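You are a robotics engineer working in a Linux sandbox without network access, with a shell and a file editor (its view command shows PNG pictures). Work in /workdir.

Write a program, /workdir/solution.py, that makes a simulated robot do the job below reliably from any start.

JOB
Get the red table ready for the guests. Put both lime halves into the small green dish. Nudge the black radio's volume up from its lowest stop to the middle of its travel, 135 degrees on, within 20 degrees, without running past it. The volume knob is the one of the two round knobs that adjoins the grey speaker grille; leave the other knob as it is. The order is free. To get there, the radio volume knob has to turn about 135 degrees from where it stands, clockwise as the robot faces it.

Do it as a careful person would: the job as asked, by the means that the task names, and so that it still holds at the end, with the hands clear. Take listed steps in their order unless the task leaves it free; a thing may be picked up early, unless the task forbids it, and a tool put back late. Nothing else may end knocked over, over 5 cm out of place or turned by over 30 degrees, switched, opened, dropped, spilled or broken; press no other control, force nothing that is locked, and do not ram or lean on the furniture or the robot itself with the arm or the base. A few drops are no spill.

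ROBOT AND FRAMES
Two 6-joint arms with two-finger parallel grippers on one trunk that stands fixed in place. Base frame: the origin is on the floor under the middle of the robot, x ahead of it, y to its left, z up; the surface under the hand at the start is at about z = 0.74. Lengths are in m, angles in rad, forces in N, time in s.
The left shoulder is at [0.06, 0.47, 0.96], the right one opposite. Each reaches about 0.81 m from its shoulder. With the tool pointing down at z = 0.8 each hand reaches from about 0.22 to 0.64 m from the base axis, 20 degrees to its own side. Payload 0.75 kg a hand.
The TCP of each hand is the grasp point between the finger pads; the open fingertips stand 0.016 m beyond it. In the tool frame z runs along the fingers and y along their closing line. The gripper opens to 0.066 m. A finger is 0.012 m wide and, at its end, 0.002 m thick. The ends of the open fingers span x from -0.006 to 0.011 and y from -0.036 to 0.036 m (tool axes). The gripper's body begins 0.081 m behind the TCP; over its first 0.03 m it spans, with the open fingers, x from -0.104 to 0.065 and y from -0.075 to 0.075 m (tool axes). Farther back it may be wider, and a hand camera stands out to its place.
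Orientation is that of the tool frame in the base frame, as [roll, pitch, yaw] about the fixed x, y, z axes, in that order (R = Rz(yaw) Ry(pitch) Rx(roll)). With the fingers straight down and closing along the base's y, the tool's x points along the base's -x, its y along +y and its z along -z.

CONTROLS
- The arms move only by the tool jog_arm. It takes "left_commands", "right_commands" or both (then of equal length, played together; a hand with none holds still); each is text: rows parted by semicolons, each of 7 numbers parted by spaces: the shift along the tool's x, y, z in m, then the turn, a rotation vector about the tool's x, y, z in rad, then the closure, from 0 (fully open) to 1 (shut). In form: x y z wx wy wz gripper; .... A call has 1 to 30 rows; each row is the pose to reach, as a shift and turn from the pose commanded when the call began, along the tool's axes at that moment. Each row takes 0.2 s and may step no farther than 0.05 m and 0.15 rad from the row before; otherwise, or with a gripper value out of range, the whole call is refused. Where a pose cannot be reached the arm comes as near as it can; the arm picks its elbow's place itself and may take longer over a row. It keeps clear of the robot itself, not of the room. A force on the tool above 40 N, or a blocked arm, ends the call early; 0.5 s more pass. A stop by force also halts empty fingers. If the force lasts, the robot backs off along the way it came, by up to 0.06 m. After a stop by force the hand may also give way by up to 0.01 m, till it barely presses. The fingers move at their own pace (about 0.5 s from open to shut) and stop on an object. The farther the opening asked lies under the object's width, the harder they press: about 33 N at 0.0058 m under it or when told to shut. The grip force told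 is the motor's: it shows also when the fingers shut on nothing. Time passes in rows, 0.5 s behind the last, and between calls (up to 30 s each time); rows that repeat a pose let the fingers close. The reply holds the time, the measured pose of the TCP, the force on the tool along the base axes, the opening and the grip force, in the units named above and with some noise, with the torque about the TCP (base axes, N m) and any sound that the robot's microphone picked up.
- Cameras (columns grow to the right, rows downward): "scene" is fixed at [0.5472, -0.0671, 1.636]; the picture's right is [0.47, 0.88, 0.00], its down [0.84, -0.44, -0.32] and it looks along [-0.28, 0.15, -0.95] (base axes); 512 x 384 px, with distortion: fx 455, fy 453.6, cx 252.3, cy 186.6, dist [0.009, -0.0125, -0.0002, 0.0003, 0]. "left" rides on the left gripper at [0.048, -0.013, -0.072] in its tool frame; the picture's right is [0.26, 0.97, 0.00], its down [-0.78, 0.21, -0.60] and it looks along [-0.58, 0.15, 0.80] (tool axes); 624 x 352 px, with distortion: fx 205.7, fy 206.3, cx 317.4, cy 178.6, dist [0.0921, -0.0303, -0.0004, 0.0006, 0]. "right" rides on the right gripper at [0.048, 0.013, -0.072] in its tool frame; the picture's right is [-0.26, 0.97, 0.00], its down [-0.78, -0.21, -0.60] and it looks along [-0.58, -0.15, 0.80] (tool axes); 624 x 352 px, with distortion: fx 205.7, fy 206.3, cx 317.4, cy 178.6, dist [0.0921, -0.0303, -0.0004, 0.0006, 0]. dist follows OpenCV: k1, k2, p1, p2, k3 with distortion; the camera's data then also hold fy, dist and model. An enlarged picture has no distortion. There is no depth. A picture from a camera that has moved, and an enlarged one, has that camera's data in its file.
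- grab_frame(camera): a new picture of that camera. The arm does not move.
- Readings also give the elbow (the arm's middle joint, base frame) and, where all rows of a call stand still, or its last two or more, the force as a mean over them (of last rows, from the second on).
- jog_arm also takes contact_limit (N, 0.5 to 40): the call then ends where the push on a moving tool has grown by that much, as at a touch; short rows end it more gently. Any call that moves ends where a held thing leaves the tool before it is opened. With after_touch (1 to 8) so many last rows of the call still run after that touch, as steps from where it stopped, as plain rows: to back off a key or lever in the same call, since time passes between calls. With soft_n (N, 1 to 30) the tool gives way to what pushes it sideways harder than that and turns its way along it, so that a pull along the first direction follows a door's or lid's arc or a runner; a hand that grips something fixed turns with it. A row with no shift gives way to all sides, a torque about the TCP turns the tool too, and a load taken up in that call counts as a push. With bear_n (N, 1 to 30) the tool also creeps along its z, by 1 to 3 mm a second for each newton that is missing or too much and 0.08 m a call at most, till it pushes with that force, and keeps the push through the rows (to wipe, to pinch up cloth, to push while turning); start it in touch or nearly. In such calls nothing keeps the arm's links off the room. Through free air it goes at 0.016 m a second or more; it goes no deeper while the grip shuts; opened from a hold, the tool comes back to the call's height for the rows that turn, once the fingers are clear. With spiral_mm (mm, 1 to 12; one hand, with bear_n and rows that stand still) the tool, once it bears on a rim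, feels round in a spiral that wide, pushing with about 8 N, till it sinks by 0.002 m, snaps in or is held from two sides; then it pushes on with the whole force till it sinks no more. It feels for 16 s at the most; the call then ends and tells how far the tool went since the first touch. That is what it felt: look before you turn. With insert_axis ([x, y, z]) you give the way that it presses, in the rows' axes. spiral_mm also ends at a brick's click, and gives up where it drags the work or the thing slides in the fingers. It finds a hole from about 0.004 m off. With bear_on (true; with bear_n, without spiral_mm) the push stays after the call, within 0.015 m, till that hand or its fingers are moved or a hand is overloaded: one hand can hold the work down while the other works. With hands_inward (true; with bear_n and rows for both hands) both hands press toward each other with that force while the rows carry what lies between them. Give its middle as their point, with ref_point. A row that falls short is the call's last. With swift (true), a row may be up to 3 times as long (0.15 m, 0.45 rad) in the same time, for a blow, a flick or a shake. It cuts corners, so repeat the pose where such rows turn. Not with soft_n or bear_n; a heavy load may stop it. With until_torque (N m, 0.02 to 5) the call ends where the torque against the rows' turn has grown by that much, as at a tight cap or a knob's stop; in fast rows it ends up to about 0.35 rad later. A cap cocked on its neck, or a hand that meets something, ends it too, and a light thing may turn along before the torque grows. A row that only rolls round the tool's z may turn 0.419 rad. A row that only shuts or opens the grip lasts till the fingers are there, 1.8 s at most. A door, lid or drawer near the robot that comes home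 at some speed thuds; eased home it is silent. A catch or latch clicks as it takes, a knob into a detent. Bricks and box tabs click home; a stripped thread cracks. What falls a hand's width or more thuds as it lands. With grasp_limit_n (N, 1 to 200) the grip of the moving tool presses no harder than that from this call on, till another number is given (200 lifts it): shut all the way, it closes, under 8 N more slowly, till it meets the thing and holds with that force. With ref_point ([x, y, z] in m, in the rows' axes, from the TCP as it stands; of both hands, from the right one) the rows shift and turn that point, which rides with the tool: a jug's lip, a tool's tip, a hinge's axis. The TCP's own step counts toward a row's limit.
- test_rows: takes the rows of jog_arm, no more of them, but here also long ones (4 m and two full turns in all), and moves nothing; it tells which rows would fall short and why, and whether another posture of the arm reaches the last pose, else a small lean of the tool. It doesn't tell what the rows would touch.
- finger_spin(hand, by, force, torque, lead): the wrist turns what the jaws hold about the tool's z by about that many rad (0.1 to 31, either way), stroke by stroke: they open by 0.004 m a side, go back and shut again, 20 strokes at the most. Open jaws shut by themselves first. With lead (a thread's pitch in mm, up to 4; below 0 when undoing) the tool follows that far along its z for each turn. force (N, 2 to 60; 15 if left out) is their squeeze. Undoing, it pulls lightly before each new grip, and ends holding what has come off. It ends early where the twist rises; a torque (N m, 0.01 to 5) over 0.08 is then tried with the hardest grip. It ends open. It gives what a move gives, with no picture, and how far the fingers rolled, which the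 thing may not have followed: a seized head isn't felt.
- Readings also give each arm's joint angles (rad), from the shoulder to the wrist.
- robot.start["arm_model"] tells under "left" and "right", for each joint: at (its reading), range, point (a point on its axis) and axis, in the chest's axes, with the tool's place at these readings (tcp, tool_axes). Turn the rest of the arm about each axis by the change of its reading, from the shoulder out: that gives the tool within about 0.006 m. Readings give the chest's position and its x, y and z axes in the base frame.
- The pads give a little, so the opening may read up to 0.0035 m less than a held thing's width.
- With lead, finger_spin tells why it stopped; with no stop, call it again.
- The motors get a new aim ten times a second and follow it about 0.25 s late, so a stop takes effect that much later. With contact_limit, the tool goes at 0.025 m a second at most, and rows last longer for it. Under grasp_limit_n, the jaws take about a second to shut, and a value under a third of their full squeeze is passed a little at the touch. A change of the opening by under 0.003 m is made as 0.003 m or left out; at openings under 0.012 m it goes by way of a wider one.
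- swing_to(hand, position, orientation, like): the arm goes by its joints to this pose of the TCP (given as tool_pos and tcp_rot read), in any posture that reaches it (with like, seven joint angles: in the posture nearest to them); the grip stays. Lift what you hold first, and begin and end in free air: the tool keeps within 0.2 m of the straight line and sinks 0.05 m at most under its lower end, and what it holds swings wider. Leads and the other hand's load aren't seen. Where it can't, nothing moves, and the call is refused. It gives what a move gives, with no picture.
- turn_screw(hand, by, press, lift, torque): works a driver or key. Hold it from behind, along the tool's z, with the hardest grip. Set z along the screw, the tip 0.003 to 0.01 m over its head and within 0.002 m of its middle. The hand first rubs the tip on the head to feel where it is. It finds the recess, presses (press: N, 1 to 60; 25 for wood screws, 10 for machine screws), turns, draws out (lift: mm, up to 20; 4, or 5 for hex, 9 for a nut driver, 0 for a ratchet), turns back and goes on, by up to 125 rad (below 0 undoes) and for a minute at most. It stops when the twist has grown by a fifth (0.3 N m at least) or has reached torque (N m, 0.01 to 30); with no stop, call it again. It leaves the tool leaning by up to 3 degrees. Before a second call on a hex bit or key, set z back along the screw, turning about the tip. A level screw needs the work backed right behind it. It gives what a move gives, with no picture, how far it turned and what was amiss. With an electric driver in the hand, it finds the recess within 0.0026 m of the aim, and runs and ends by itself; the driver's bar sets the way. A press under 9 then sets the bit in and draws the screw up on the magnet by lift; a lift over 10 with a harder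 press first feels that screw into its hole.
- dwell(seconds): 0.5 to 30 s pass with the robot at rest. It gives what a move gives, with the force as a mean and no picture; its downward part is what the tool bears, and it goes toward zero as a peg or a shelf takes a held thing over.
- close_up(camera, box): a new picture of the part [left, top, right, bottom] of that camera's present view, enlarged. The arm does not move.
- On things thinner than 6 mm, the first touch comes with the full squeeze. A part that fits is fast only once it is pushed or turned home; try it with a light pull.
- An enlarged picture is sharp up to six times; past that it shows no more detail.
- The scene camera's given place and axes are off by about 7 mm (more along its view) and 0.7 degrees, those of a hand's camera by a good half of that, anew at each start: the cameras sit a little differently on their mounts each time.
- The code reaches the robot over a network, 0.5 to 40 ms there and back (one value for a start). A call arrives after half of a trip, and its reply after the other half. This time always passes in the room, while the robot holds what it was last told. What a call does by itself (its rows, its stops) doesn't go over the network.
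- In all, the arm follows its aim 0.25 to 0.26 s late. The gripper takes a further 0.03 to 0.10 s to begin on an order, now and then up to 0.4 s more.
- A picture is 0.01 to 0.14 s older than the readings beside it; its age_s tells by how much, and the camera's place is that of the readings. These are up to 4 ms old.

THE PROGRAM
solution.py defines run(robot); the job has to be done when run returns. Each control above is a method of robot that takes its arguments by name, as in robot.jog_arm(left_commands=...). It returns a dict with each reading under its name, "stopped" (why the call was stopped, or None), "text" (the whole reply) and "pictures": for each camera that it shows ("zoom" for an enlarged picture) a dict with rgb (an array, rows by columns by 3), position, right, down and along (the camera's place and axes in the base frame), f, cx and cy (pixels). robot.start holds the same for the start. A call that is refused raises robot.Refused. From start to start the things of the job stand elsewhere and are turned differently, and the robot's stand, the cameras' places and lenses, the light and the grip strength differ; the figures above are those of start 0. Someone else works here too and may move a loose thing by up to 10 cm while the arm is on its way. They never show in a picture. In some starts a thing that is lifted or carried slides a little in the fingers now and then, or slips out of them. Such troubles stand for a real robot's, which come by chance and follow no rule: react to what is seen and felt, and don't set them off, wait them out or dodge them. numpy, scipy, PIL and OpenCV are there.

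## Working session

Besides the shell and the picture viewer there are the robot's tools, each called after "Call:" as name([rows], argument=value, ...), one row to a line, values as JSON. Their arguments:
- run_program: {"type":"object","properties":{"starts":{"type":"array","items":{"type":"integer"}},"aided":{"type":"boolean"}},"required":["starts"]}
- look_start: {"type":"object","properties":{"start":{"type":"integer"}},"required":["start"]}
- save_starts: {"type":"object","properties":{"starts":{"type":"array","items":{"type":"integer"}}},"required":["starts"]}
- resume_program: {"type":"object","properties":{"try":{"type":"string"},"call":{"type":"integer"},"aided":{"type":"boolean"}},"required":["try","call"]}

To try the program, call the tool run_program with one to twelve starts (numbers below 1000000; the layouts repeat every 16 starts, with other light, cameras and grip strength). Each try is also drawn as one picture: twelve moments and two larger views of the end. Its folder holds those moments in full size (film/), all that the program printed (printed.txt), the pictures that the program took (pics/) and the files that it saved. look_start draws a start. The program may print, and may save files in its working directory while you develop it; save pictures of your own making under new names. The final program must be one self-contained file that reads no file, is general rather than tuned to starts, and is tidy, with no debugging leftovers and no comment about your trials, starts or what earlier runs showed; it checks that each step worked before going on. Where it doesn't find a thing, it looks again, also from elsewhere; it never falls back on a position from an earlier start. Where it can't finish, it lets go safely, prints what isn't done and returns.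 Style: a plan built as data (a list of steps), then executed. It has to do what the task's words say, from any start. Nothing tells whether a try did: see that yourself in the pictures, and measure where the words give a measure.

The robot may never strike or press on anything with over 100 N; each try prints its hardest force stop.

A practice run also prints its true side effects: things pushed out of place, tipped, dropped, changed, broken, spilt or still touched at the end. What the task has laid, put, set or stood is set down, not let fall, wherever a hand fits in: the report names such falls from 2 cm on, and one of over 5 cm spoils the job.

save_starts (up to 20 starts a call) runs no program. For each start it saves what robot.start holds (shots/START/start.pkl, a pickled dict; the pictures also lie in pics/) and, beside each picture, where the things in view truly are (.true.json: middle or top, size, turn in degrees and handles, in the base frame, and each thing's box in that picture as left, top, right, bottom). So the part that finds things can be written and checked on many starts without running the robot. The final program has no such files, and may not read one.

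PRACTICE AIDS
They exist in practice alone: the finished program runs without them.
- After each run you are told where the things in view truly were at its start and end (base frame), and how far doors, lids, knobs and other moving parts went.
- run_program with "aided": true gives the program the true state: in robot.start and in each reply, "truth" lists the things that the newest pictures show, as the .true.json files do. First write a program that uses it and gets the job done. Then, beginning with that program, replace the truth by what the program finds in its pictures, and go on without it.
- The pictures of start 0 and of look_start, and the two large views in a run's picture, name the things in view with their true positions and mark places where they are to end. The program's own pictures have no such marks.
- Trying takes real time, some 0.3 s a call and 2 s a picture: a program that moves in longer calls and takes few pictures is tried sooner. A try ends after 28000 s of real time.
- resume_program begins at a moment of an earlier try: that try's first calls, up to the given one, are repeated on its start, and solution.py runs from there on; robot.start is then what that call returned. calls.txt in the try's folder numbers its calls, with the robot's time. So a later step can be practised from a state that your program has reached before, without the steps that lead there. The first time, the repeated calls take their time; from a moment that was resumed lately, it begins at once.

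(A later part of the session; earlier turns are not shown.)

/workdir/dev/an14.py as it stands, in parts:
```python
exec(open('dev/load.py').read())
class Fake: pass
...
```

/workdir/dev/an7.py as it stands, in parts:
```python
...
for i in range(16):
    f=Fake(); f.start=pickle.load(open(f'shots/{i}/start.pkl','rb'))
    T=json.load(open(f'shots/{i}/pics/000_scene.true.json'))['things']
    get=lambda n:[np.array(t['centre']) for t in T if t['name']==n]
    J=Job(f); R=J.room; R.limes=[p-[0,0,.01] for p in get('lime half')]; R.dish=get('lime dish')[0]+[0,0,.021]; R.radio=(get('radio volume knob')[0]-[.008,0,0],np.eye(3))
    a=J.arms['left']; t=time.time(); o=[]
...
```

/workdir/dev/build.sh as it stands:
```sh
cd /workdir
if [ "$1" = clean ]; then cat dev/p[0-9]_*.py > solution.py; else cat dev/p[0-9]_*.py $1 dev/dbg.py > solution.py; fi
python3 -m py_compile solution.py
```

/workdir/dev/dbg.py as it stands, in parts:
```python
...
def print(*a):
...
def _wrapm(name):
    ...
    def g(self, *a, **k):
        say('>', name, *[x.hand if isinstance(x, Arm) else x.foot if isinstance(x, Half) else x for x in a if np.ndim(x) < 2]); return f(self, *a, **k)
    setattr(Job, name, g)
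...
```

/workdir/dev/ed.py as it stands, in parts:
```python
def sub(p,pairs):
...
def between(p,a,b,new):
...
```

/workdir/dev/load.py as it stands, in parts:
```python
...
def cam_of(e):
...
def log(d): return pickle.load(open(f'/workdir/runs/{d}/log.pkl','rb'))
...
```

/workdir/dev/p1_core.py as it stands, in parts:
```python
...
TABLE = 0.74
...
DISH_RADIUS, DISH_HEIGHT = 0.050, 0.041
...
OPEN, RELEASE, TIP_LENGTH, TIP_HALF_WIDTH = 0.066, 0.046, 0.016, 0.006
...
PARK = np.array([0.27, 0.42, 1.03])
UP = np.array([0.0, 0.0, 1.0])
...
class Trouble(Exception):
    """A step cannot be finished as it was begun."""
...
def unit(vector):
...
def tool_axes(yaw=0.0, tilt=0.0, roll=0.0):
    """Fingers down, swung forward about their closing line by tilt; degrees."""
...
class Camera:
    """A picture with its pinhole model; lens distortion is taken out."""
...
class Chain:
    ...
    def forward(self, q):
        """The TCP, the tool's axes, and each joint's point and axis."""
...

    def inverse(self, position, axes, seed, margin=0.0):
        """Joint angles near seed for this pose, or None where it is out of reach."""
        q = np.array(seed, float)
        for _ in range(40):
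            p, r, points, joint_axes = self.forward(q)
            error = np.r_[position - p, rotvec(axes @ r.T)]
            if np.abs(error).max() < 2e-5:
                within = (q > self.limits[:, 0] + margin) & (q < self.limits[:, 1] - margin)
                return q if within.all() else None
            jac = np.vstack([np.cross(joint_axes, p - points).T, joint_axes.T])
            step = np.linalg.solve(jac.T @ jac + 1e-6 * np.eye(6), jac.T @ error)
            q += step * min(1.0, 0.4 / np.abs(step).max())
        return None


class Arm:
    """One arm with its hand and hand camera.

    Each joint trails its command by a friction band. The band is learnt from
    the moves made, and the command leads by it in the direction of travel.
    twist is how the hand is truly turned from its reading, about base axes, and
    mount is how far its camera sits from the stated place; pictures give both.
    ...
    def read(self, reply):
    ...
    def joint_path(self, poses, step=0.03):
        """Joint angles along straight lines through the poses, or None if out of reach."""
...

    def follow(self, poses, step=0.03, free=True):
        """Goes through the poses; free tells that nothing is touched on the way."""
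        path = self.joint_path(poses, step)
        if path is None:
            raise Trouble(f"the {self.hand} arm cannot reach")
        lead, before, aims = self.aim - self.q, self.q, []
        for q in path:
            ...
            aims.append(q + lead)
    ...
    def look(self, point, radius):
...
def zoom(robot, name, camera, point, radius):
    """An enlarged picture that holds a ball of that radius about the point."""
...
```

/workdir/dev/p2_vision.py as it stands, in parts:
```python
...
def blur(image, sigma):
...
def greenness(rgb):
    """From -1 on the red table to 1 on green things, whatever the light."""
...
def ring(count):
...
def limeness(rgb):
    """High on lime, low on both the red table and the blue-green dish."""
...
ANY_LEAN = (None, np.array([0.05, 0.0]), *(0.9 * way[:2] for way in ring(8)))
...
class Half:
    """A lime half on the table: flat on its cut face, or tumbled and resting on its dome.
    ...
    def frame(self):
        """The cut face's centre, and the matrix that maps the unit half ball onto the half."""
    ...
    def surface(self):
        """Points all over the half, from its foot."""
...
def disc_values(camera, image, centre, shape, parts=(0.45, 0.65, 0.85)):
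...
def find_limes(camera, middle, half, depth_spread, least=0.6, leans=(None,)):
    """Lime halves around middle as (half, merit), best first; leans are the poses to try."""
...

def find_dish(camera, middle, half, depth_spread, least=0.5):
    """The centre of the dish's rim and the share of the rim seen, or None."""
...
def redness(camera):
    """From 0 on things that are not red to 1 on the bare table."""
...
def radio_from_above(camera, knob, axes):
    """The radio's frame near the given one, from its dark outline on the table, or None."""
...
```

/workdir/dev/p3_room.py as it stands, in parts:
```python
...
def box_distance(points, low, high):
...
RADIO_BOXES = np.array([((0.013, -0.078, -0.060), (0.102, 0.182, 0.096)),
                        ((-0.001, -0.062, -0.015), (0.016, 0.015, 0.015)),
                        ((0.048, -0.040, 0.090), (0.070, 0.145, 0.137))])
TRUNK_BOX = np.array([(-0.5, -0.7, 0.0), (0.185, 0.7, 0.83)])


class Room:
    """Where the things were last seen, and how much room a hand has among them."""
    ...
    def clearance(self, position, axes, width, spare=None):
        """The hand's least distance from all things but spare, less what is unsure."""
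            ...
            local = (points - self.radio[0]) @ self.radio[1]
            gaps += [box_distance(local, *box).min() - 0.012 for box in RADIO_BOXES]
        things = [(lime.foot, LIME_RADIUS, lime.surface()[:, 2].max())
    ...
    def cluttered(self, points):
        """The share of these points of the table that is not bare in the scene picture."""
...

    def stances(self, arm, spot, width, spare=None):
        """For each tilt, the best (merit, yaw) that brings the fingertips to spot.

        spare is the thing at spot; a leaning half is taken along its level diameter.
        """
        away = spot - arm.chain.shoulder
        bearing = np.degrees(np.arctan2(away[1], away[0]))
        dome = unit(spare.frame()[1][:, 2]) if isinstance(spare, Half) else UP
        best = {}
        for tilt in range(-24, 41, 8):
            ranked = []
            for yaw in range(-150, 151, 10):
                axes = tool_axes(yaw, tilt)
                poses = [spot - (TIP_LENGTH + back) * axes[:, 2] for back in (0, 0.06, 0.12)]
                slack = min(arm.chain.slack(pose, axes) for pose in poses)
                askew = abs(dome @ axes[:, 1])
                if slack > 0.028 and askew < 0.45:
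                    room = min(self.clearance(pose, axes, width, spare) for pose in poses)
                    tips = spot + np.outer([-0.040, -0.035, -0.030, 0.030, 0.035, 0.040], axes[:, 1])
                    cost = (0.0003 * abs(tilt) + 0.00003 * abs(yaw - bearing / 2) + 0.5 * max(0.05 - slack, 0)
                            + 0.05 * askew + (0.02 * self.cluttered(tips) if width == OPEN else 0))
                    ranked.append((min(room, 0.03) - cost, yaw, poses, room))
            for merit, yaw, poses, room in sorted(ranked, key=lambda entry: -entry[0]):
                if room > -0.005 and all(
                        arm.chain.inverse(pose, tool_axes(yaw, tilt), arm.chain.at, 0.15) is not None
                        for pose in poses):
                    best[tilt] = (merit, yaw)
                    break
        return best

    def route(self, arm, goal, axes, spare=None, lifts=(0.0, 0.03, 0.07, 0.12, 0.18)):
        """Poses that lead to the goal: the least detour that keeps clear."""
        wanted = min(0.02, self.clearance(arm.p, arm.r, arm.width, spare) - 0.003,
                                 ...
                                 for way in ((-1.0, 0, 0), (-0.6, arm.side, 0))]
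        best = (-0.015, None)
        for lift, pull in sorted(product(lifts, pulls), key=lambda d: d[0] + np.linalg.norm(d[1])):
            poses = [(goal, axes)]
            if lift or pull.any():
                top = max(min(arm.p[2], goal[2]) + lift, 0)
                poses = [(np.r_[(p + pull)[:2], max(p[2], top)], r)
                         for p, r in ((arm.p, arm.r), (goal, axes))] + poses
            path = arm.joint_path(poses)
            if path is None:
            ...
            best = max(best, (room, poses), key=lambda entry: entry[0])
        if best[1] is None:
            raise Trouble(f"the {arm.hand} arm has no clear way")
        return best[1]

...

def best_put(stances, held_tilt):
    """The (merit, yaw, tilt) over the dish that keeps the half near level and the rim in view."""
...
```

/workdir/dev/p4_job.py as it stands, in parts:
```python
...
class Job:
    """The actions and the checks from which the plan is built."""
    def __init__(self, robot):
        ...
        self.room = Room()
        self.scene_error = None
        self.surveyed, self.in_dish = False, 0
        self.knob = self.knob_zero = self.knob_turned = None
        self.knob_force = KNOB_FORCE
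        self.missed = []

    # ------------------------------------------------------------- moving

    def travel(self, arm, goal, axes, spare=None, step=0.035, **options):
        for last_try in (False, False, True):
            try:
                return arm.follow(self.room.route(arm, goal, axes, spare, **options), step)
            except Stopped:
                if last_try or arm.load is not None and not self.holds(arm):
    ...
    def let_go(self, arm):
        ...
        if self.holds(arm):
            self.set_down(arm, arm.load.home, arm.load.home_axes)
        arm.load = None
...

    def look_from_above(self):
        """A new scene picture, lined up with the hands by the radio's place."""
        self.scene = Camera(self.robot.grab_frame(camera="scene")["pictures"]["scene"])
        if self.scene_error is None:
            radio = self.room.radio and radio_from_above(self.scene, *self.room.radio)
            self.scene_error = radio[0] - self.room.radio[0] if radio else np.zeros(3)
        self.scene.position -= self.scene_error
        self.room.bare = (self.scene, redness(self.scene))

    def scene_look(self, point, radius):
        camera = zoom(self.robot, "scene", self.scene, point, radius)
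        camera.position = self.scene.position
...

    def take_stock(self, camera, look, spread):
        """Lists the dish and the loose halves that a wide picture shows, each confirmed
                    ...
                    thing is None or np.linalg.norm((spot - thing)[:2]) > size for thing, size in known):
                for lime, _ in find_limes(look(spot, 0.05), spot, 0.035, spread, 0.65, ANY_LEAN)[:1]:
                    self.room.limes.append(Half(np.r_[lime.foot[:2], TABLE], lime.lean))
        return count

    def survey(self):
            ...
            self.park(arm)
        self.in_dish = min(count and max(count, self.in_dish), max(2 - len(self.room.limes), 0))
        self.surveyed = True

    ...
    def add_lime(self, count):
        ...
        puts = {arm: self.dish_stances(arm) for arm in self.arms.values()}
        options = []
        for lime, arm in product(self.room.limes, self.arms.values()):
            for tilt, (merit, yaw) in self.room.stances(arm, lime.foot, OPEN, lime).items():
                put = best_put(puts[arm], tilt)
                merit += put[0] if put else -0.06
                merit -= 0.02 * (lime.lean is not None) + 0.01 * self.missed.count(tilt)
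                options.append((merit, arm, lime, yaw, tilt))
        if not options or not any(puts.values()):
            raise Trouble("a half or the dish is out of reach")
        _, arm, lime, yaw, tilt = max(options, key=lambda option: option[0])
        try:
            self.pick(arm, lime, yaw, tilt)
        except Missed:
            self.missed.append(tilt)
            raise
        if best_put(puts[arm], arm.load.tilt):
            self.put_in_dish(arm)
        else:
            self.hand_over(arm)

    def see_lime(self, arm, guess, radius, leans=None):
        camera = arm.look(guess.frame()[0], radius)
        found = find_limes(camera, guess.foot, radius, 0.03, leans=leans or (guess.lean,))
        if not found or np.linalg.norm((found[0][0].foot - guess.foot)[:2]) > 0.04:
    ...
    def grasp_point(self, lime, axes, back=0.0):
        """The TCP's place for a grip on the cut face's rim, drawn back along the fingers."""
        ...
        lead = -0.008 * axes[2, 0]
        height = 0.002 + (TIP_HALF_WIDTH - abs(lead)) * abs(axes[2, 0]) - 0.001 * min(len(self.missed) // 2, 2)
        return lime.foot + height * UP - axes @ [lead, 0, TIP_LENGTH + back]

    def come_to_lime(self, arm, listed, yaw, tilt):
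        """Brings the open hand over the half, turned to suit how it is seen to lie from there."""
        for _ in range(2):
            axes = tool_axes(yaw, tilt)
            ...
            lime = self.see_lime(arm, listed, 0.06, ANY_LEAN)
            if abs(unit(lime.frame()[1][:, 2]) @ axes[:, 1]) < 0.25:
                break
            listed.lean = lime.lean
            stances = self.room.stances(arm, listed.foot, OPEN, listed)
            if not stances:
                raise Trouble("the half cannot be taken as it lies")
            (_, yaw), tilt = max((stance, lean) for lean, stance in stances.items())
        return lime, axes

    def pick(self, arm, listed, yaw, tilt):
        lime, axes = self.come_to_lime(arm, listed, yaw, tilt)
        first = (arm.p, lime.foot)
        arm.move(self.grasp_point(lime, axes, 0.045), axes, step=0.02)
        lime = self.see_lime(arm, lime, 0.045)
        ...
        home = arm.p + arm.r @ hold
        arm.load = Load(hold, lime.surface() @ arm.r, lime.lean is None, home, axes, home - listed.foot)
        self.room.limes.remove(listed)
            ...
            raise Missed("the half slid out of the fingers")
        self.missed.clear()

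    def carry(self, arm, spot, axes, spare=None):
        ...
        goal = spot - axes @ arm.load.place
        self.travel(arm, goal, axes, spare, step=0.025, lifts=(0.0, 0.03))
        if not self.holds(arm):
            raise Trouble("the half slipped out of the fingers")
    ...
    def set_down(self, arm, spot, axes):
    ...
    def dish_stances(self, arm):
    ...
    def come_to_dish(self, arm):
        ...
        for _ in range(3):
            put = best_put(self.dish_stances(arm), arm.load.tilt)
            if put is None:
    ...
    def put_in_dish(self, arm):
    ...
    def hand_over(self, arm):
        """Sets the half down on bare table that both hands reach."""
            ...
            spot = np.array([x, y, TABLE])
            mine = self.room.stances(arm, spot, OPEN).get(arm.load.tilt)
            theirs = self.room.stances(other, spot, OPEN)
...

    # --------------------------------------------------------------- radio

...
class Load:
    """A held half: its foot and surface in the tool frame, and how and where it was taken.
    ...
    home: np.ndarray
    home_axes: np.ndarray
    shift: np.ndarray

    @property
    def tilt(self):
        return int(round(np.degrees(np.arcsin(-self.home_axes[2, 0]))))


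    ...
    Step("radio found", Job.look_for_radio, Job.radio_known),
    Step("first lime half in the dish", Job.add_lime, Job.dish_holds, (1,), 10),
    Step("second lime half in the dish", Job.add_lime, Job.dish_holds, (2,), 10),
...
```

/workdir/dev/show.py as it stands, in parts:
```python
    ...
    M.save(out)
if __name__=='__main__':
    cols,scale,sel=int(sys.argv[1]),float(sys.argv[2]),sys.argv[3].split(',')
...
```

```bash
cd /workdir; cat dev/ed.py; cp -r dev /tmp/dev_bak_011; python3 - <<'E'
exec(open('dev/ed.py').read())
sub('p1_core.py',[
('''    def inverse(self, position, axes, seed, margin=0.0):
        """Joint angles near seed for this pose, or None where it is out of reach."""
        q = np.array(seed, float)
''','''    def inverse(self, position, axes, seed, margin):
        """Joint angles near seed for this pose, or None where it is out of reach."""
        q = np.array(seed, float)
'''),
('''            if np.abs(error).max() < 2e-5:
''','''            if np.abs(error).max() < 2e-5:
                q[5] = (q[5] + np.pi) % (2 * np.pi) - np.pi
'''),
('''            q += step * min(1.0, 0.4 / np.abs(step).max())
        return None
''','''            q += step * min(1.0, 0.4 / np.abs(step).max())
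        return None

    def posture(self, position, axes, margin):
        """Joint angles for this pose in the posture that the arm had at the start, or None."""
        turn = self.tool.T @ axes
        roll = np.arctan2(turn[1, 0] - turn[0, 1], turn[0, 0] + turn[1, 1])
        seed = self.at + np.eye(6)[5] * roll * np.sign(self.axes[5] @ self.tool[:, 2])
        return self.inverse(position, axes, seed, margin)
'''),
('''    def follow(self, poses, step=0.03, free=True):
''','''    def way_round(self, position, axes):
        """The tool's axes at the thirds of a turn that the wrist has to make the long way."""
        q = self.chain.posture(position, self.twist.T @ axes, 0.03)
        if q is None or abs(q[5] - self.q[5]) < 2.5:
            return []
        return [self.twist @ self.chain.forward(self.q + part * (q - self.q))[1] for part in (1 / 3, 2 / 3)]

    def follow(self, poses, step=0.03, free=True):
''')])
sub('p3_room.py',[
("gaps += [box_distance(local, *box).min() - 0.012 for box in RADIO_BOXES]","gaps += [0.6 * box_distance(local, *box).min() - 0.004 for box in RADIO_BOXES]"),
("range(-24, 41, 8)","range(-32, 41, 8)"),
("range(-150, 151, 10)","range(-180, 180, 10)"),
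('''                if room > -0.005 and all(
                        arm.chain.inverse(pose, tool_axes(yaw, tilt), arm.chain.at, 0.15) is not None
                        for pose in poses):
''','''                if room > -0.005 and all(
                        arm.chain.posture(pose, tool_axes(yaw, tilt), 0.15) is not None for pose in poses):
'''),
('''        best = (-0.015, None)
''','''        turns = arm.way_round(goal, axes)
        best = (-0.015, None)
'''),
('''            poses = [(goal, axes)]
            if lift or pull.any():
                top = max(min(arm.p[2], goal[2]) + lift, 0)
                poses = [(np.r_[(p + pull)[:2], max(p[2], top)], r)
                         for p, r in ((arm.p, arm.r), (goal, axes))] + poses
''','''            top = min(arm.p[2], goal[2]) + lift
            first, last = (np.r_[(p + pull)[:2], max(p[2], top)] for p in (arm.p, goal))
            poses = [(first + part / 3 * (last - first), turn) for part, turn in enumerate(turns, 1)]
            if lift or pull.any():
                poses = [(first, arm.r), *poses, (last, axes)]
            poses.append((goal, axes))
''')])
E
cat > dev/an16.py <<'E'
exec(open('dev/load.py').read())
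import time,multiprocessing as mp
class Fake: pass
def put_arm(a,p,r):
    q=a.chain.posture(p,r,0.0); a.q=q; a.aim=q; a.p=p; a.r=r
    return q is not None
def case(k):
    rng=np.random.default_rng(k); i=k%16
    f=Fake(); f.start=pickle.load(open(f'shots/{i}/start.pkl','rb'))
    T=json.load(open(f'shots/{i}/pics/000_scene.true.json'))['things']
    get=lambda n:[np.array(t['centre']) for t in T if t['name']==n]
    J=Job(f); R=J.room; R.cluttered=lambda p:0
    things=[np.r_[p[:2],TABLE] for p in get('lime half')]+[np.r_[get('lime dish')[0][:2],TABLE+DISH_HEIGHT]]
    if len(things)<3 or not get('radio volume knob'): return None
    R.radio=(get('radio volume knob')[0]-[.008,0,0],np.eye(3)); rad=[0.0205,0.0205,0.05]
    w=rng.integers(3)
    for _ in range(200):
        a=rng.uniform(0,6.28); p=things[w]+rng.uniform(0.05,0.1)*np.array([np.cos(a),np.sin(a),0])
        loc=(p-R.radio[0])[None]*[1,1,0]
        if min(box_distance(loc,*b).min() for b in RADIO_BOXES[:2])>rad[w]+0.01 and p[0]-rad[w]>0.2 and p[1]+rad[w]<0.3 and p[1]-rad[w]>-0.22 and all(np.linalg.norm((p-t)[:2])>rad[w]+rad[j]+0.01 for j,t in enumerate(things) if j!=w): break
    things[w]=p
    e=np.r_[rng.normal(0,0.008,2),0]; R.radio=(R.radio[0]+e+np.r_[rng.normal(0,0.003,2),0],np.eye(3))
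    R.dish=things[2]+e; R.limes=[Half(t+e) for t in things[:2]]
    out=[]
    for n in range(2):
        puts={arm:J.dish_stances(arm) for arm in J.arms.values()}; options=[]
        for lime,arm in product(R.limes,J.arms.values()):
            for tilt,(merit,yaw) in R.stances(arm,lime.foot,OPEN,lime).items():
                put=best_put(puts[arm],tilt); merit+=put[0] if put else -0.06
                options.append((merit,arm,lime,yaw,tilt,put))
        if not options or not any(puts.values()):
            out.append(('FAIL reach',[l.foot[:2].round(3) for l in R.limes],R.dish[:2].round(3),R.radio[0][:2].round(3),bool(options))); break
        m,arm,lime,yaw,tilt,put=max(options,key=lambda o:o[0]); axes=tool_axes(yaw,tilt); st='ok'
        room=R.clearance(J.grasp_point(lime,axes),axes,OPEN,lime)
        put_arm(arm,PARK*[1,arm.side,1],tool_axes()); arm.width=OPEN
        try:
            st='FAIL to lime'; R.route(arm,J.grasp_point(lime,axes,0.125),axes)
            R.limes.remove(lime); st='handover'
            if put:
                place=axes.T@(lime.foot-J.grasp_point(lime,axes))
                st='FAIL lift'; assert put_arm(arm,J.grasp_point(lime,axes)+0.054*UP,axes); arm.width=0.039
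                ax=tool_axes(*put[1:]); short=0.08*ax[:,2]*[1,1,0]*(put[2]>0)
                st='FAIL carry'; ps=R.route(arm,R.dish-short+0.013*UP-ax@place,ax,R.dish,lifts=(0,0.03))
                st='FAIL home'; assert put_arm(arm,R.dish+0.04*UP-ax@place,ax); arm.width=OPEN; R.route(arm,PARK*[1,arm.side,1],tool_axes())
                st='ok'
        except (Trouble,AssertionError) as t:
            if lime in R.limes: R.limes.remove(lime)
        out.append((st,arm.hand[0],lime.foot[:2].round(3),R.dish[:2].round(3),yaw,tilt,put and put[1:],round(room*1000),put and round(put[0]*1000)))
    return k,out
if __name__=='__main__':
    t=time.time(); res=[r for r in mp.Pool().map(case,range(int(sys.argv[1]))) if r]
    for k,out in res:
        for o in out:
            if o[0]!='ok' or o[7]<2 or o[8]<-15: print(k,str(o).replace('array','').replace('  ',' '))
    from collections import Counter
    ok=[o for k,out in res for o in out if o[0]=='ok']
    print(len(res),time.time()-t,Counter(o[1] for o in ok),sorted(Counter(o[5] for o in ok).items()),sorted(Counter(o[6][1] for o in ok).items()),np.histogram([abs(o[4]-o[6][0]) for o in ok],[0,45,90,135,180,270,360])[0])
E
nproc; OMP_NUM_THREADS=1 python3 dev/an16.py 160
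```

```text
def sub(p,pairs):
    p='/workdir/dev/'+p
    s=open(p).read()
    for a,b in pairs:
        assert s.count(a)==1,(p,s.count(a),a)
        s=s.replace(a,b)
    open(p,'w').write(s)
def between(p,a,b,new):
    p='/workdir/dev/'+p
    s=open(p).read(); i=s.index(a); j=s.index(b,i); open(p,'w').write(s[:i]+new+s[j:])
2
49 ('handover', 'r', ([ 0.23 , -0.159]), ([0.46 , 0.158]), 170, 24, None, 30, None)
66 ('FAIL to lime', 'l', ([0.468, 0.007]), ([0.507, 0.144]), 170, -24, (70, -24), 26, 20)
82 ('FAIL to lime', 'l', ([0.468, 0.013]), ([0.563, 0.152]), 170, -24, (90, -24), 28, 20)
112 ('handover', 'r', ([ 0.455, -0.136]), ([0.539, 0.12 ]), 170, -32, None, 24, None)
117 ('FAIL carry', 'l', ([ 0.422, -0.009]), ([0.403, 0.205]), -180, -32, (20, -32), 18, 19)
126 ('FAIL home', 'r', ([ 0.43 , -0.113]), ([0.445, 0.015]), -150, -24, (-170, -24), 28, 15)
142 ('FAIL to lime', 'r', ([ 0.446, -0.133]), ([ 0.424, -0.002]), -180, -24, (170, -24), 18, 18)
144 ('FAIL to lime', 'l', ([ 0.469, -0.029]), ([0.543, 0.129]), 160, -32, (80, -32), 12, 17)
160 250.49319124221802 Counter({'l': 302, 'r': 10}) [(-32, 11), (-24, 68), (-16, 22), (-8, 31), (0, 62), (8, 44), (16, 52), (24, 12), (32, 7), (40, 3)] [(-32, 30), (-24, 52), (-16, 26), (-8, 24), (0, 59), (8, 45), (16, 76)] [149  69  44  34  15   1]
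```

```bash
cd /workdir; cat > dev/an17.py <<'E'
exec(open('dev/an16.py').read().split("if __name__")[0])
_route=Room.route
def route(self,arm,goal,axes,*a,**k):
    try: return _route(self,arm,goal,axes,*a,**k)
    except Trouble:
        print('from',arm.q.round(2),arm.p.round(3),'to',arm.chain.posture(goal,axes,0).round(2),goal.round(3),len(arm.way_round(goal,axes)))
        inv=arm.chain.inverse; qs=[]
        def spy(p,r,s,m):
            q=inv(p,r,s,m); qs.append(q if q is not None else inv(p,r,s,-9)); return q
        turns=arm.way_round(goal,axes); arm.chain.inverse=spy
        path=arm.joint_path([(arm.p+k/3*(goal-arm.p),t) for k,t in enumerate(turns,1)]+[(goal,axes)])
        print(path is not None,len(qs),qs[-2:]); arm.chain.inverse=inv
        raise
Room.route=route
for k in (66,82,117,126,142,144): case(k)
E
OMP_NUM_THREADS=1 python3 dev/an17.py
```

```text
from [ 0.23 -0.47  2.12  0.    1.49  0.23] [0.27 0.42 1.03] to [ 1.01  0.68  1.23 -0.38  0.97 -2.13] [0.414 0.017 0.873] 0
False 22 [array([ 0.8536,  0.1998,  1.8387, -0.116 ,  0.7521,  2.9835]), array([ 0.8766,  0.2449,  1.7948, -0.1576,  0.7501,  3.1323])]
from [ 0.23 -0.47  2.12  0.    1.49  0.23] [0.27 0.42 1.03] to [ 1.01  0.66  1.26 -0.38  0.96 -2.13] [0.415 0.023 0.873] 0
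False 22 [array([ 0.8457,  0.1918,  1.85  , -0.1125,  0.7479,  2.9738]), array([ 0.8687,  0.2364,  1.8074, -0.1543,  0.745 ,  3.1231])]
from [ 1.09  0.87  1.13 -0.61  0.95 -1.74] [ 0.417 -0.009  0.813] to [0.47 0.74 1.38 0.4  1.43 0.68] [0.408 0.207 0.813] 0
False 9 [array([ 0.8822,  0.582 ,  1.7001, -0.1494,  0.3051, -2.928 ]), array([0.8474, 0.5666, 1.7301, 0.0941, 0.2874, 3.0082])]
from [ 1.    0.88  0.96 -0.36  1.03 -2.17] [0.441 0.014 0.84 ] to [ 0.23 -0.47  2.12  0.    1.49  0.23] [ 0.27 -0.42  1.03] 0
False 8 [array([ 0.8949,  0.4222,  1.6324, -0.1997,  0.7383, -3.0042]), array([ 0.8747,  0.3696,  1.6924, -0.1602,  0.7282,  3.1348])]
from [ 0.23 -0.47  2.12  0.    1.49  0.23] [ 0.27 -0.42  1.03] to [ 0.93  0.38  1.76 -0.47  0.8  -1.91] [ 0.392 -0.133  0.873] 0
False 23 [array([ 0.7443, -0.0148,  2.1184, -0.1381,  0.6833,  2.9762]), array([ 0.769 ,  0.0197,  2.0975, -0.1868,  0.6715,  3.1346])]
from [ 0.23 -0.47  2.12  0.    1.49  0.23] [0.27 0.42 1.03] to [ 1.06  0.65  1.36 -0.53  0.76 -2.11] [ 0.402 -0.005  0.865] 0
False 22 [array([ 0.891 ,  0.2107,  1.8964, -0.1239,  0.5617,  2.9746]), array([ 0.9181,  0.2584,  1.8523, -0.1973,  0.5551, -3.1291])]
```

```bash
cd /workdir; cat > dev/an18.py <<'E'
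exec(open('dev/load.py').read())
import os
rows=[]
for d in sorted(os.listdir('runs')):
    if d[:3] not in('009','010','011'): continue
    L=log(d); seen=[]
    for i,e in enumerate(L):
        if e['tag']=='scene' and e['radius']==0.05:
            if any(np.linalg.norm(e['at']-s)<0.004 for s in seen): continue
            seen.append(e['at']); c=cam_of(e)
            for h,m in find_limes(c,e['at'],0.035,0.002,0.5,ANY_LEAN)[:1]:
                r,g,b=np.moveaxis(blur(c.rgb,1),-1,0); f=lambda im:np.median(disc_values(c,im,*h.frame()))
                print(d,i,h.foot[:2].round(3),'flat' if h.lean is None else 'lean',round(m,2),'gb',round(f((g-b)/(g+20)),2),'lime',round(f(limeness(c.rgb)),2),'green',round(f(greenness(c.rgb)),2),round(f(g)))
E
python3 dev/an18.py | awk '{k=$1 $5; if (n[k]++<4) print}'
```

```text
009_start0 6 [ 0.409 -0.042] flat 1.14 gb 0.62 lime 0.39 green 0.14 103
009_start0 7 [0.35  0.121] flat 1.18 gb 0.65 lime 0.43 green 0.13 109
010_start0 6 [ 0.409 -0.042] flat 1.18 gb 0.62 lime 0.38 green 0.14 104
010_start0 7 [0.35  0.121] flat 1.2 gb 0.64 lime 0.43 green 0.12 109
010_start0 12 [0.297 0.178] flat 1.2 gb 0.64 lime 0.41 green 0.12 102
010_start0 19 [0.275 0.119] lean 0.63 gb 0.47 lime 0.16 green -0.07 125
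010_start10 7 [ 0.297 -0.104] flat 1.14 gb 0.65 lime 0.37 green 0.17 100
010_start10 8 [0.346 0.029] flat 1.14 gb 0.67 lime 0.41 green 0.15 108
010_start10 22 [0.347 0.037] flat 1.16 gb 0.66 lime 0.41 green 0.15 110
010_start10 29 [0.265 0.084] lean 1.19 gb 0.52 lime 0.17 green -0.06 132
010_start10 35 [ 0.301 -0.103] flat 1.08 gb 0.65 lime 0.37 green 0.16 101
010_start10 42 [0.399 0.013] flat 1.05 gb 0.66 lime 0.38 green 0.17 101
010_start6 6 [ 0.276 -0.039] flat 1.2 gb 0.65 lime 0.35 green 0.19 121
010_start6 7 [0.326 0.166] flat 1.2 gb 0.66 lime 0.37 green 0.17 135
010_start6 16 [0.295 0.121] lean 1.23 gb 0.31 lime 0.19 green 0.07 249
011_start10 7 [ 0.297 -0.104] flat 1.14 gb 0.65 lime 0.37 green 0.17 100
011_start10 8 [0.346 0.029] flat 1.16 gb 0.67 lime 0.41 green 0.15 108
011_start10 23 [ 0.319 -0.077] flat 1.1 gb 0.65 lime 0.37 green 0.17 100
011_start10 29 [ 0.369 -0.015] flat 0.99 gb 0.66 lime 0.38 green 0.17 100
011_start17 6 [0.337 0.155] flat 1.14 gb 0.66 lime 0.39 green 0.17 124
011_start17 7 [ 0.301 -0.122] flat 1.2 gb 0.65 lime 0.35 green 0.19 93
011_start17 11 [0.294 0.185] flat 1.14 gb 0.66 lime 0.38 green 0.17 121
011_start18 6 [ 0.321 -0.01 ] flat 1.2 gb 0.64 lime 0.36 green 0.18 136
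011_start18 7 [0.467 0.036] flat 1.2 gb 0.64 lime 0.32 green 0.19 131
011_start18 21 [0.522 0.019] flat 1.05 gb 0.63 lime 0.33 green 0.18 125
011_start19 6 [ 0.333 -0.061] flat 1.2 gb 0.68 lime 0.41 green 0.16 121
011_start19 7 [0.27  0.074] flat 1.1 gb 0.69 lime 0.45 green 0.13 156
011_start19 10 [ 0.391 -0.029] lean 0.41 gb 0.37 lime 0.23 green -0.04 114
011_start19 15 [ 0.323 -0.12 ] flat 1.2 gb 0.68 lime 0.4 green 0.16 114
011_start21 6 [ 0.362 -0.057] flat 1.2 gb 0.67 lime 0.4 green 0.16 123
011_start21 7 [0.263 0.234] flat 1.2 gb 0.68 lime 0.45 green 0.14 154
011_start21 14 [0.258 0.181] flat 1.2 gb 0.68 lime 0.44 green 0.14 152
011_start21 39 [0.364 0.128] flat 1.2 gb 0.69 lime 0.4 green 0.16 139
011_start27 6 [0.34  0.131] flat 0.74 gb 0.64 lime 0.36 green 0.17 137
011_start27 7 [ 0.258 -0.072] flat 0.76 gb 0.63 lime 0.33 green 0.19 106
011_start30 6 [ 0.365 -0.125] flat 1.2 gb 0.69 lime 0.43 green 0.14 128
011_start30 7 [0.3   0.033] flat 1.2 gb 0.7 lime 0.47 green 0.13 136
011_start30 8 [ 0.833 -0.235] lean 0.54 gb 0.11 lime 0.15 green -0.03 37
011_start30 14 [ 0.301 -0.088] flat 1.2 gb 0.69 lime 0.43 green 0.15 126
011_start30 16 [ 0.831 -0.238] lean 0.57 gb 0.1 lime 0.15 green -0.03 37
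011_start30 19 [ 0.486 -0.347] lean 0.44 gb 0.16 lime 0.19 green -0.01 206
011_start30 25 [ 0.296 -0.096] flat 1.2 gb 0.69 lime 0.43 green 0.15 125
011_start30 49 [0.3   0.038] flat 1.2 gb 0.7 lime 0.47 green 0.13 136
011_start30 67 [0.296 0.035] flat 1.2 gb 0.7 lime 0.46 green 0.13 135
011_start30 78 [0.347 0.01 ] lean 1.4 gb 0.58 lime 0.4 green 0.05 171
011_start30 118 [ 0.831 -0.238] lean 0.56 gb 0.1 lime 0.15 green -0.03 36
011_start30 129 [ 0.486 -0.347] lean 0.37 gb 0.16 lime 0.19 green -0.01 205
011_start7 6 [ 0.388 -0.089] flat 1.2 gb 0.67 lime 0.37 green 0.2 115
011_start7 7 [0.274 0.108] flat 1.2 gb 0.68 lime 0.42 green 0.16 129
011_start7 26 [ 0.388 -0.099] flat 1.2 gb 0.66 lime 0.37 green 0.19 116
011_start7 33 [ 0.393 -0.098] flat 1.2 gb 0.66 lime 0.37 green 0.19 115
011_start7 51 [ 0.391 -0.103] flat 1.2 gb 0.67 lime 0.37 green 0.19 116
011_start7 72 [ 0.395 -0.104] flat 1.2 gb 0.67 lime 0.37 green 0.19 115
011_start7 86 [ 0.394 -0.109] flat 1.2 gb 0.66 lime 0.37 green 0.19 115
011_start7 123 [ 0.397 -0.116] flat 1.2 gb 0.67 lime 0.37 green 0.19 115
011_start7 137 [ 0.398 -0.121] flat 1.2 gb 0.66 lime 0.36 green 0.19 115
```

```bash
cd /workdir; python3 - <<'E'
exec(open('dev/ed.py').read())
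sub('p1_core.py',[
('''of a turn that the wrist has to make the long way."""''','''of a wide turn, the way that the wrist's range allows."""'''),
("abs(q[5] - self.q[5]) < 2.5","abs(q[5] - self.q[5]) < 1.0")])
sub('p2_vision.py',[
('''def find_dish(camera''','''def lime_coloured(camera, half):
    """Peel and flesh both lack blue; black and white things do not."""
    _, green, blue = np.moveaxis(blur(camera.rgb, 1.0), -1, 0)
    return np.median(disc_values(camera, (green - blue) / (green + 20), *half.frame())) > 0.22


def find_dish(camera''')])
between('p3_room.py','    def stances(','    def route(','''    def stances(self, arm, spot, width, spare=None):
        """Stances that bring the fingertips to spot: the best of each tilt and quarter turn.

        spare is the thing at spot; a leaning half is taken along its level diameter.
        """
        away = spot - arm.chain.shoulder
        bearing = np.degrees(np.arctan2(away[1], away[0]))
        dome = unit(spare.frame()[1][:, 2]) if isinstance(spare, Half) else UP
        found = []
        for tilt, quarter in product(range(-32, 41, 8), (-180, -90, 0, 90)):
            ranked = []
            for yaw in range(quarter, quarter + 90, 10):
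                axes = tool_axes(yaw, tilt)
                poses = [spot - (TIP_LENGTH + back) * axes[:, 2] for back in (0, 0.06, 0.12)]
                slack = min(arm.chain.slack(pose, axes) for pose in poses)
                askew = abs(dome @ axes[:, 1])
                if slack < 0.028 or askew > 0.45:
                    continue
                room = min(self.clearance(pose, axes, width, spare) for pose in poses)
                tips = spot + np.outer([-0.040, -0.035, -0.030, 0.030, 0.035, 0.040], axes[:, 1])
                cost = (0.0003 * abs(tilt) + 0.00005 * degrees_apart(yaw, bearing / 2) + 0.05 * askew
                        + 0.5 * max(0.05 - slack, 0) + 0.02 * self.cluttered(tips) * (width == OPEN))
                if room > -0.005:
                    ranked.append((Stance(min(room, 0.03) - cost + min(room, 0) * 3, yaw, tilt), poses))
            for stance, poses in sorted(ranked, key=lambda entry: entry[0], reverse=True):
                if all(arm.chain.posture(pose, stance.axes, 0.2) is not None for pose in poses):
                    found.append(stance)
                    break
        return found

''')
s=open('dev/p3_room.py').read(); s=s[:s.index('def best_put')]+'''def best_put(stances, held):
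    """The stance over the dish that turns the held half little and keeps the rim in view, or None."""
    return max((Stance(put.merit - 0.0005 * abs(put.tilt - held.tilt) - 0.0015 * max(put.tilt - 16, 0)
                       - 0.00004 * degrees_apart(put.yaw, held.yaw), put.yaw, put.tilt)
                for put in stances if abs(put.tilt - held.tilt) <= 32), default=None)
'''
open('dev/p3_room.py','w').write(s)
sub('p3_room.py',[('''class Room:''','''def degrees_apart(first, second):
    return abs((first - second + 180) % 360 - 180)


@dataclass(order=True)
class Stance:
    """A way to hold the hand over a spot, in degrees; merit is its room less its drawbacks."""

    merit: float
    yaw: int
    tilt: int

    @property
    def axes(self):
        return tool_axes(self.yaw, self.tilt)


class Room:''')])
between('p4_job.py','    def look_from_above','    def take_stock','''    def look_from_above(self):
        """A new scene picture; the radio's place is taken from it, like that of the loose things."""
        self.scene = Camera(self.robot.grab_frame(camera="scene")["pictures"]["scene"])
        self.room.bare = (self.scene, redness(self.scene))
        if self.room.radio is not None:
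            self.room.radio = radio_from_above(self.scene, *self.room.radio) or self.room.radio

    def scene_look(self, point, radius):
        return zoom(self.robot, "scene", self.scene, point, radius)

''')
sub('p4_job.py',[
('''        self.scene_error = None
''',''),
("        self.missed = []\n","        self.misses, self.failures = 0, []\n"),
('''                for lime, _ in find_limes(look(spot, 0.05), spot, 0.035, spread, 0.65, ANY_LEAN)[:1]:
                    self.room.limes.append(Half(np.r_[lime.foot[:2], TABLE], lime.lean))
''','''                near = look(spot, 0.05)
                for lime, _ in find_limes(near, spot, 0.035, spread, 0.65, ANY_LEAN)[:1]:
                    if lime_coloured(near, lime):
                        self.room.limes.append(Half(np.r_[lime.foot[:2], TABLE], lime.lean))
'''),
('''        self.in_dish = min(count and max(count, self.in_dish), max(2 - len(self.room.limes), 0))
''','''        del self.room.limes[2 - min(count, self.in_dish):]
        self.in_dish = min(count and max(count, self.in_dish), 2 - len(self.room.limes))
'''),
("min(len(self.missed) // 2, 2)","min(self.misses // 2, 2)"),
("        self.missed.clear()\n","        self.misses = 0\n"),
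("self.set_down(arm, arm.load.home, arm.load.home_axes)","self.set_down(arm, arm.load.home, arm.load.stance.axes)"),
("arm.load = Load(hold, lime.surface() @ arm.r, lime.lean is None, home, axes, home - listed.foot)","arm.load = Load(hold, lime.surface() @ arm.r, lime.lean is None, home, stance, home - listed.foot)"),
('''    def pick(self, arm, listed, yaw, tilt):
        lime, axes = self.come_to_lime(arm, listed, yaw, tilt)
        first = (arm.p, lime.foot)
''','''    def pick(self, arm, listed, stance):
        lime, stance = self.come_to_lime(arm, listed, stance)
        axes, first = stance.axes, (arm.p, lime.foot)
'''),
('''    def come_to_lime(self, arm, listed, yaw, tilt):''','''    def come_to_lime(self, arm, listed, stance):'''),
('''            axes = tool_axes(yaw, tilt)
            self.travel(arm, self.grasp_point(listed, axes, 0.125), axes)''','''            axes = stance.axes
            self.travel(arm, self.grasp_point(listed, axes, 0.125), axes)'''),
('''            if abs(unit(lime.frame()[1][:, 2]) @ axes[:, 1]) < 0.25:
                break
            listed.lean = lime.lean
            stances = self.room.stances(arm, listed.foot, OPEN, listed)
            if not stances:
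                raise Trouble("the half cannot be taken as it lies")
            (_, yaw), tilt = max((stance, lean) for lean, stance in stances.items())
        return lime, axes
''','''            if last_try or abs(unit(lime.frame()[1][:, 2]) @ axes[:, 1]) < 0.25:
                return lime, stance
            listed.lean = lime.lean
            stance = max(self.room.stances(arm, listed.foot, OPEN, listed), default=None)
            if stance is None:
                raise Trouble("the half cannot be taken as it lies")
'''),
('''seen to lie from there."""
        for _ in range(2):''','''seen to lie from there."""
        for last_try in (False, True):'''),
('''        self.travel(arm, goal, axes, spare, step=0.025, lifts=(0.0, 0.03))
''','''        self.travel(arm, goal, axes, spare, step=0.025, rise=0.03)
'''),
('''    def travel(self, arm, goal, axes, spare=None, step=0.035, **options):
        for last_try in (False, False, True):
            try:
                return arm.follow(self.room.route(arm, goal, axes, spare, **options), step)
''','''    def travel(self, arm, goal, axes, spare=None, step=0.035, rise=1.0):
        """Goes round the things in the way, by no more than rise upward if it can."""
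        for last_try in (False, False, True):
            poses = (self.room.route(arm, goal, axes, spare, [lift for lift in LIFTS if lift <= rise])
                     or self.room.route(arm, goal, axes, spare, [lift for lift in LIFTS if lift > rise]))
            if poses is None:
                raise Trouble(f"the {arm.hand} arm has no clear way")
            try:
                return arm.follow(poses, step)
'''),
('''            put = best_put(self.dish_stances(arm), arm.load.tilt)''','''            put = best_put(self.dish_stances(arm), arm.load.stance)'''),
('''tool_axes(*put[1:])
            short = 0.08 * axes[:, 2] * [1, 1, 0] * (put[2] > 0)''','''put.axes
            short = 0.08 * axes[:, 2] * [1, 1, 0] * (put.tilt > 0)'''),
('''    home_axes: np.ndarray
    shift: np.ndarray

    @property
    def tilt(self):
        return int(round(np.degrees(np.arcsin(-self.home_axes[2, 0]))))
''','''    stance: Stance
    shift: np.ndarray
'''),
])
between('p4_job.py','''        for lime, arm in product(self.room.limes''','    def see_lime','''        for lime, arm in product(self.room.limes, self.arms.values()):
            for stance in self.room.stances(arm, lime.foot, OPEN, lime):
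                put = best_put(puts[arm], stance)
                setbacks = sum(0.002 + 0.008 * (hand == arm.hand and tilt == stance.tilt)
                               for foot, hand, tilt in self.failures if np.linalg.norm(foot - lime.foot) < 0.03)
                merit = stance.merit + (put.merit if put else -0.06) - 0.02 * (lime.lean is not None) - setbacks
                options.append((merit, arm, lime, stance))
        if not options or not any(puts.values()):
            raise Trouble("a half or the dish is out of reach")
        _, arm, lime, stance = max(options, key=lambda option: option[0])
        try:
            self.pick(arm, lime, stance)
            if best_put(puts[arm], arm.load.stance):
                self.put_in_dish(arm)
            else:
                self.hand_over(arm)
        except Trouble as trouble:
            self.misses += isinstance(trouble, Missed)
            self.failures.append((lime.foot, arm.hand, stance.tilt))
            raise

''')
between('p4_job.py','''            mine = self.room.stances(arm, spot, OPEN).get''','''    # --------------------------------------------------------------- radio''','''            level = [stance for stance in self.room.stances(arm, spot, OPEN) if stance.tilt == held.tilt]
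            mine, theirs = best_put(level, held), self.room.stances(other, spot, OPEN)
            if mine and theirs:
                clutter = self.room.cluttered(np.vstack([spot + ring(16) * size for size in (0.01, 0.025)]))
                options.append((mine.merit + max(theirs).merit - 0.05 * clutter, x, y, mine))
        if not options:
            raise Trouble("there is no free place between the hands")
        _, x, y, stance = max(options)
        self.set_down(arm, np.array([x, y, TABLE]) + arm.load.shift, stance.axes)

''')
sub('p4_job.py',[('''        options = []
        for x, y in product(''','''        held, options = arm.load.stance, []
        for x, y in product(''')])
sub('p3_room.py',[('''spare=None, lifts=(0.0, 0.03, 0.07, 0.12, 0.18)):
        """Poses that lead to the goal: the least detour that keeps clear."""''','''spare, lifts):
        """Poses that lead to the goal by the least detour that keeps clear, or None."""'''),
('''        if best[1] is None:
            raise Trouble(f"the {arm.hand} arm has no clear way")
''',''),
("TRUNK_BOX = ","LIFTS = (0.0, 0.03, 0.07, 0.12, 0.18)\nTRUNK_BOX = ")])
sub('dbg.py',[("x.foot if isinstance(x, Half) else x for x in a","x.foot if isinstance(x, Half) else (x.yaw, x.tilt) if isinstance(x, Stance) else x for x in a")])
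E
python3 - <<'E'
s=open('/workdir/dev/an16.py').read()
s=s.replace('''for tilt,(merit,yaw) in R.stances(arm,lime.foot,OPEN,lime).items():
                put=best_put(puts[arm],tilt); merit+=put[0] if put else -0.06
''','''for S in R.stances(arm,lime.foot,OPEN,lime):
                put=best_put(puts[arm],S); put=put and (put.merit,put.yaw,put.tilt); merit,yaw,tilt=S.merit,S.yaw,S.tilt; merit+=put[0] if put else -0.06
''').replace("R.route(arm,J.grasp_point(lime,axes,0.125),axes)","assert R.route(arm,J.grasp_point(lime,axes,0.125),axes,None,LIFTS)").replace("ps=R.route(arm,R.dish-short+0.013*UP-ax@place,ax,R.dish,lifts=(0,0.03))","assert R.route(arm,R.dish-short+0.013*UP-ax@place,ax,R.dish,(0,0.03))").replace("R.route(arm,PARK*[1,arm.side,1],tool_axes())","assert R.route(arm,PARK*[1,arm.side,1],tool_axes(),None,LIFTS)")
open('/workdir/dev/an16.py','w').write(s)
E
OMP_NUM_THREADS=1 python3 dev/an16.py 200
```

```text
34 ('ok', 'l', ([ 0.523, -0.022]), ([0.538, 0.21 ]), -40, 40, (-10, 16), 1, 12)
47 ('ok', 'r', ([ 0.351, -0.173]), ([0.402, 0.112]), 0, 32, (40, 40), 26, -43)
49 ('handover', 'r', ([ 0.23 , -0.159]), ([0.46 , 0.158]), 170, 24, None, 30, None)
74 ('ok', 'l', ([ 0.261, -0.163]), ([0.497, 0.117]), -90, 40, (-20, 16), -2, 10)
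97 ('ok', 'l', ([ 0.223, -0.101]), ([0.464, 0.147]), -130, 40, (-20, 16), 0, 9)
112 ('handover', 'r', ([ 0.455, -0.136]), ([0.539, 0.12 ]), 160, -32, None, 22, None)
124 ('ok', 'l', ([0.342, 0.143]), ([0.575, 0.038]), -40, 32, (-60, 40), 35, -39)
124 ('ok', 'l', ([ 0.302, -0.073]), ([0.575, 0.038]), -90, 32, (-60, 40), 35, -39)
179 ('ok', 'l', ([ 0.33, -0.05]), ([0.585, 0.046]), -30, 24, (-50, 40), 46, -34)
179 ('ok', 'l', ([0.266, 0.086]), ([0.585, 0.046]), -130, 32, (-50, 40), 33, -32)
186 ('ok', 'l', ([ 0.249, -0.158]), ([0.509, 0.124]), -100, 40, (-20, 16), -5, 10)
191 ('handover', 'r', ([ 0.375, -0.134]), ([0.414, 0.13 ]), 0, 32, None, 17, None)
200 477.82693791389465 Counter({'l': 377, 'r': 20}) [(-32, 7), (-24, 71), (-16, 28), (-8, 25), (0, 72), (8, 64), (16, 62), (24, 18), (32, 43), (40, 7)] [(-32, 28), (-24, 52), (-16, 24), (-8, 22), (0, 68), (8, 67), (16, 130), (24, 1), (40, 5)] [277  76  18  20   4   2]
```

```bash
cd /workdir; sh dev/build.sh && echo built
```

```text
built
```

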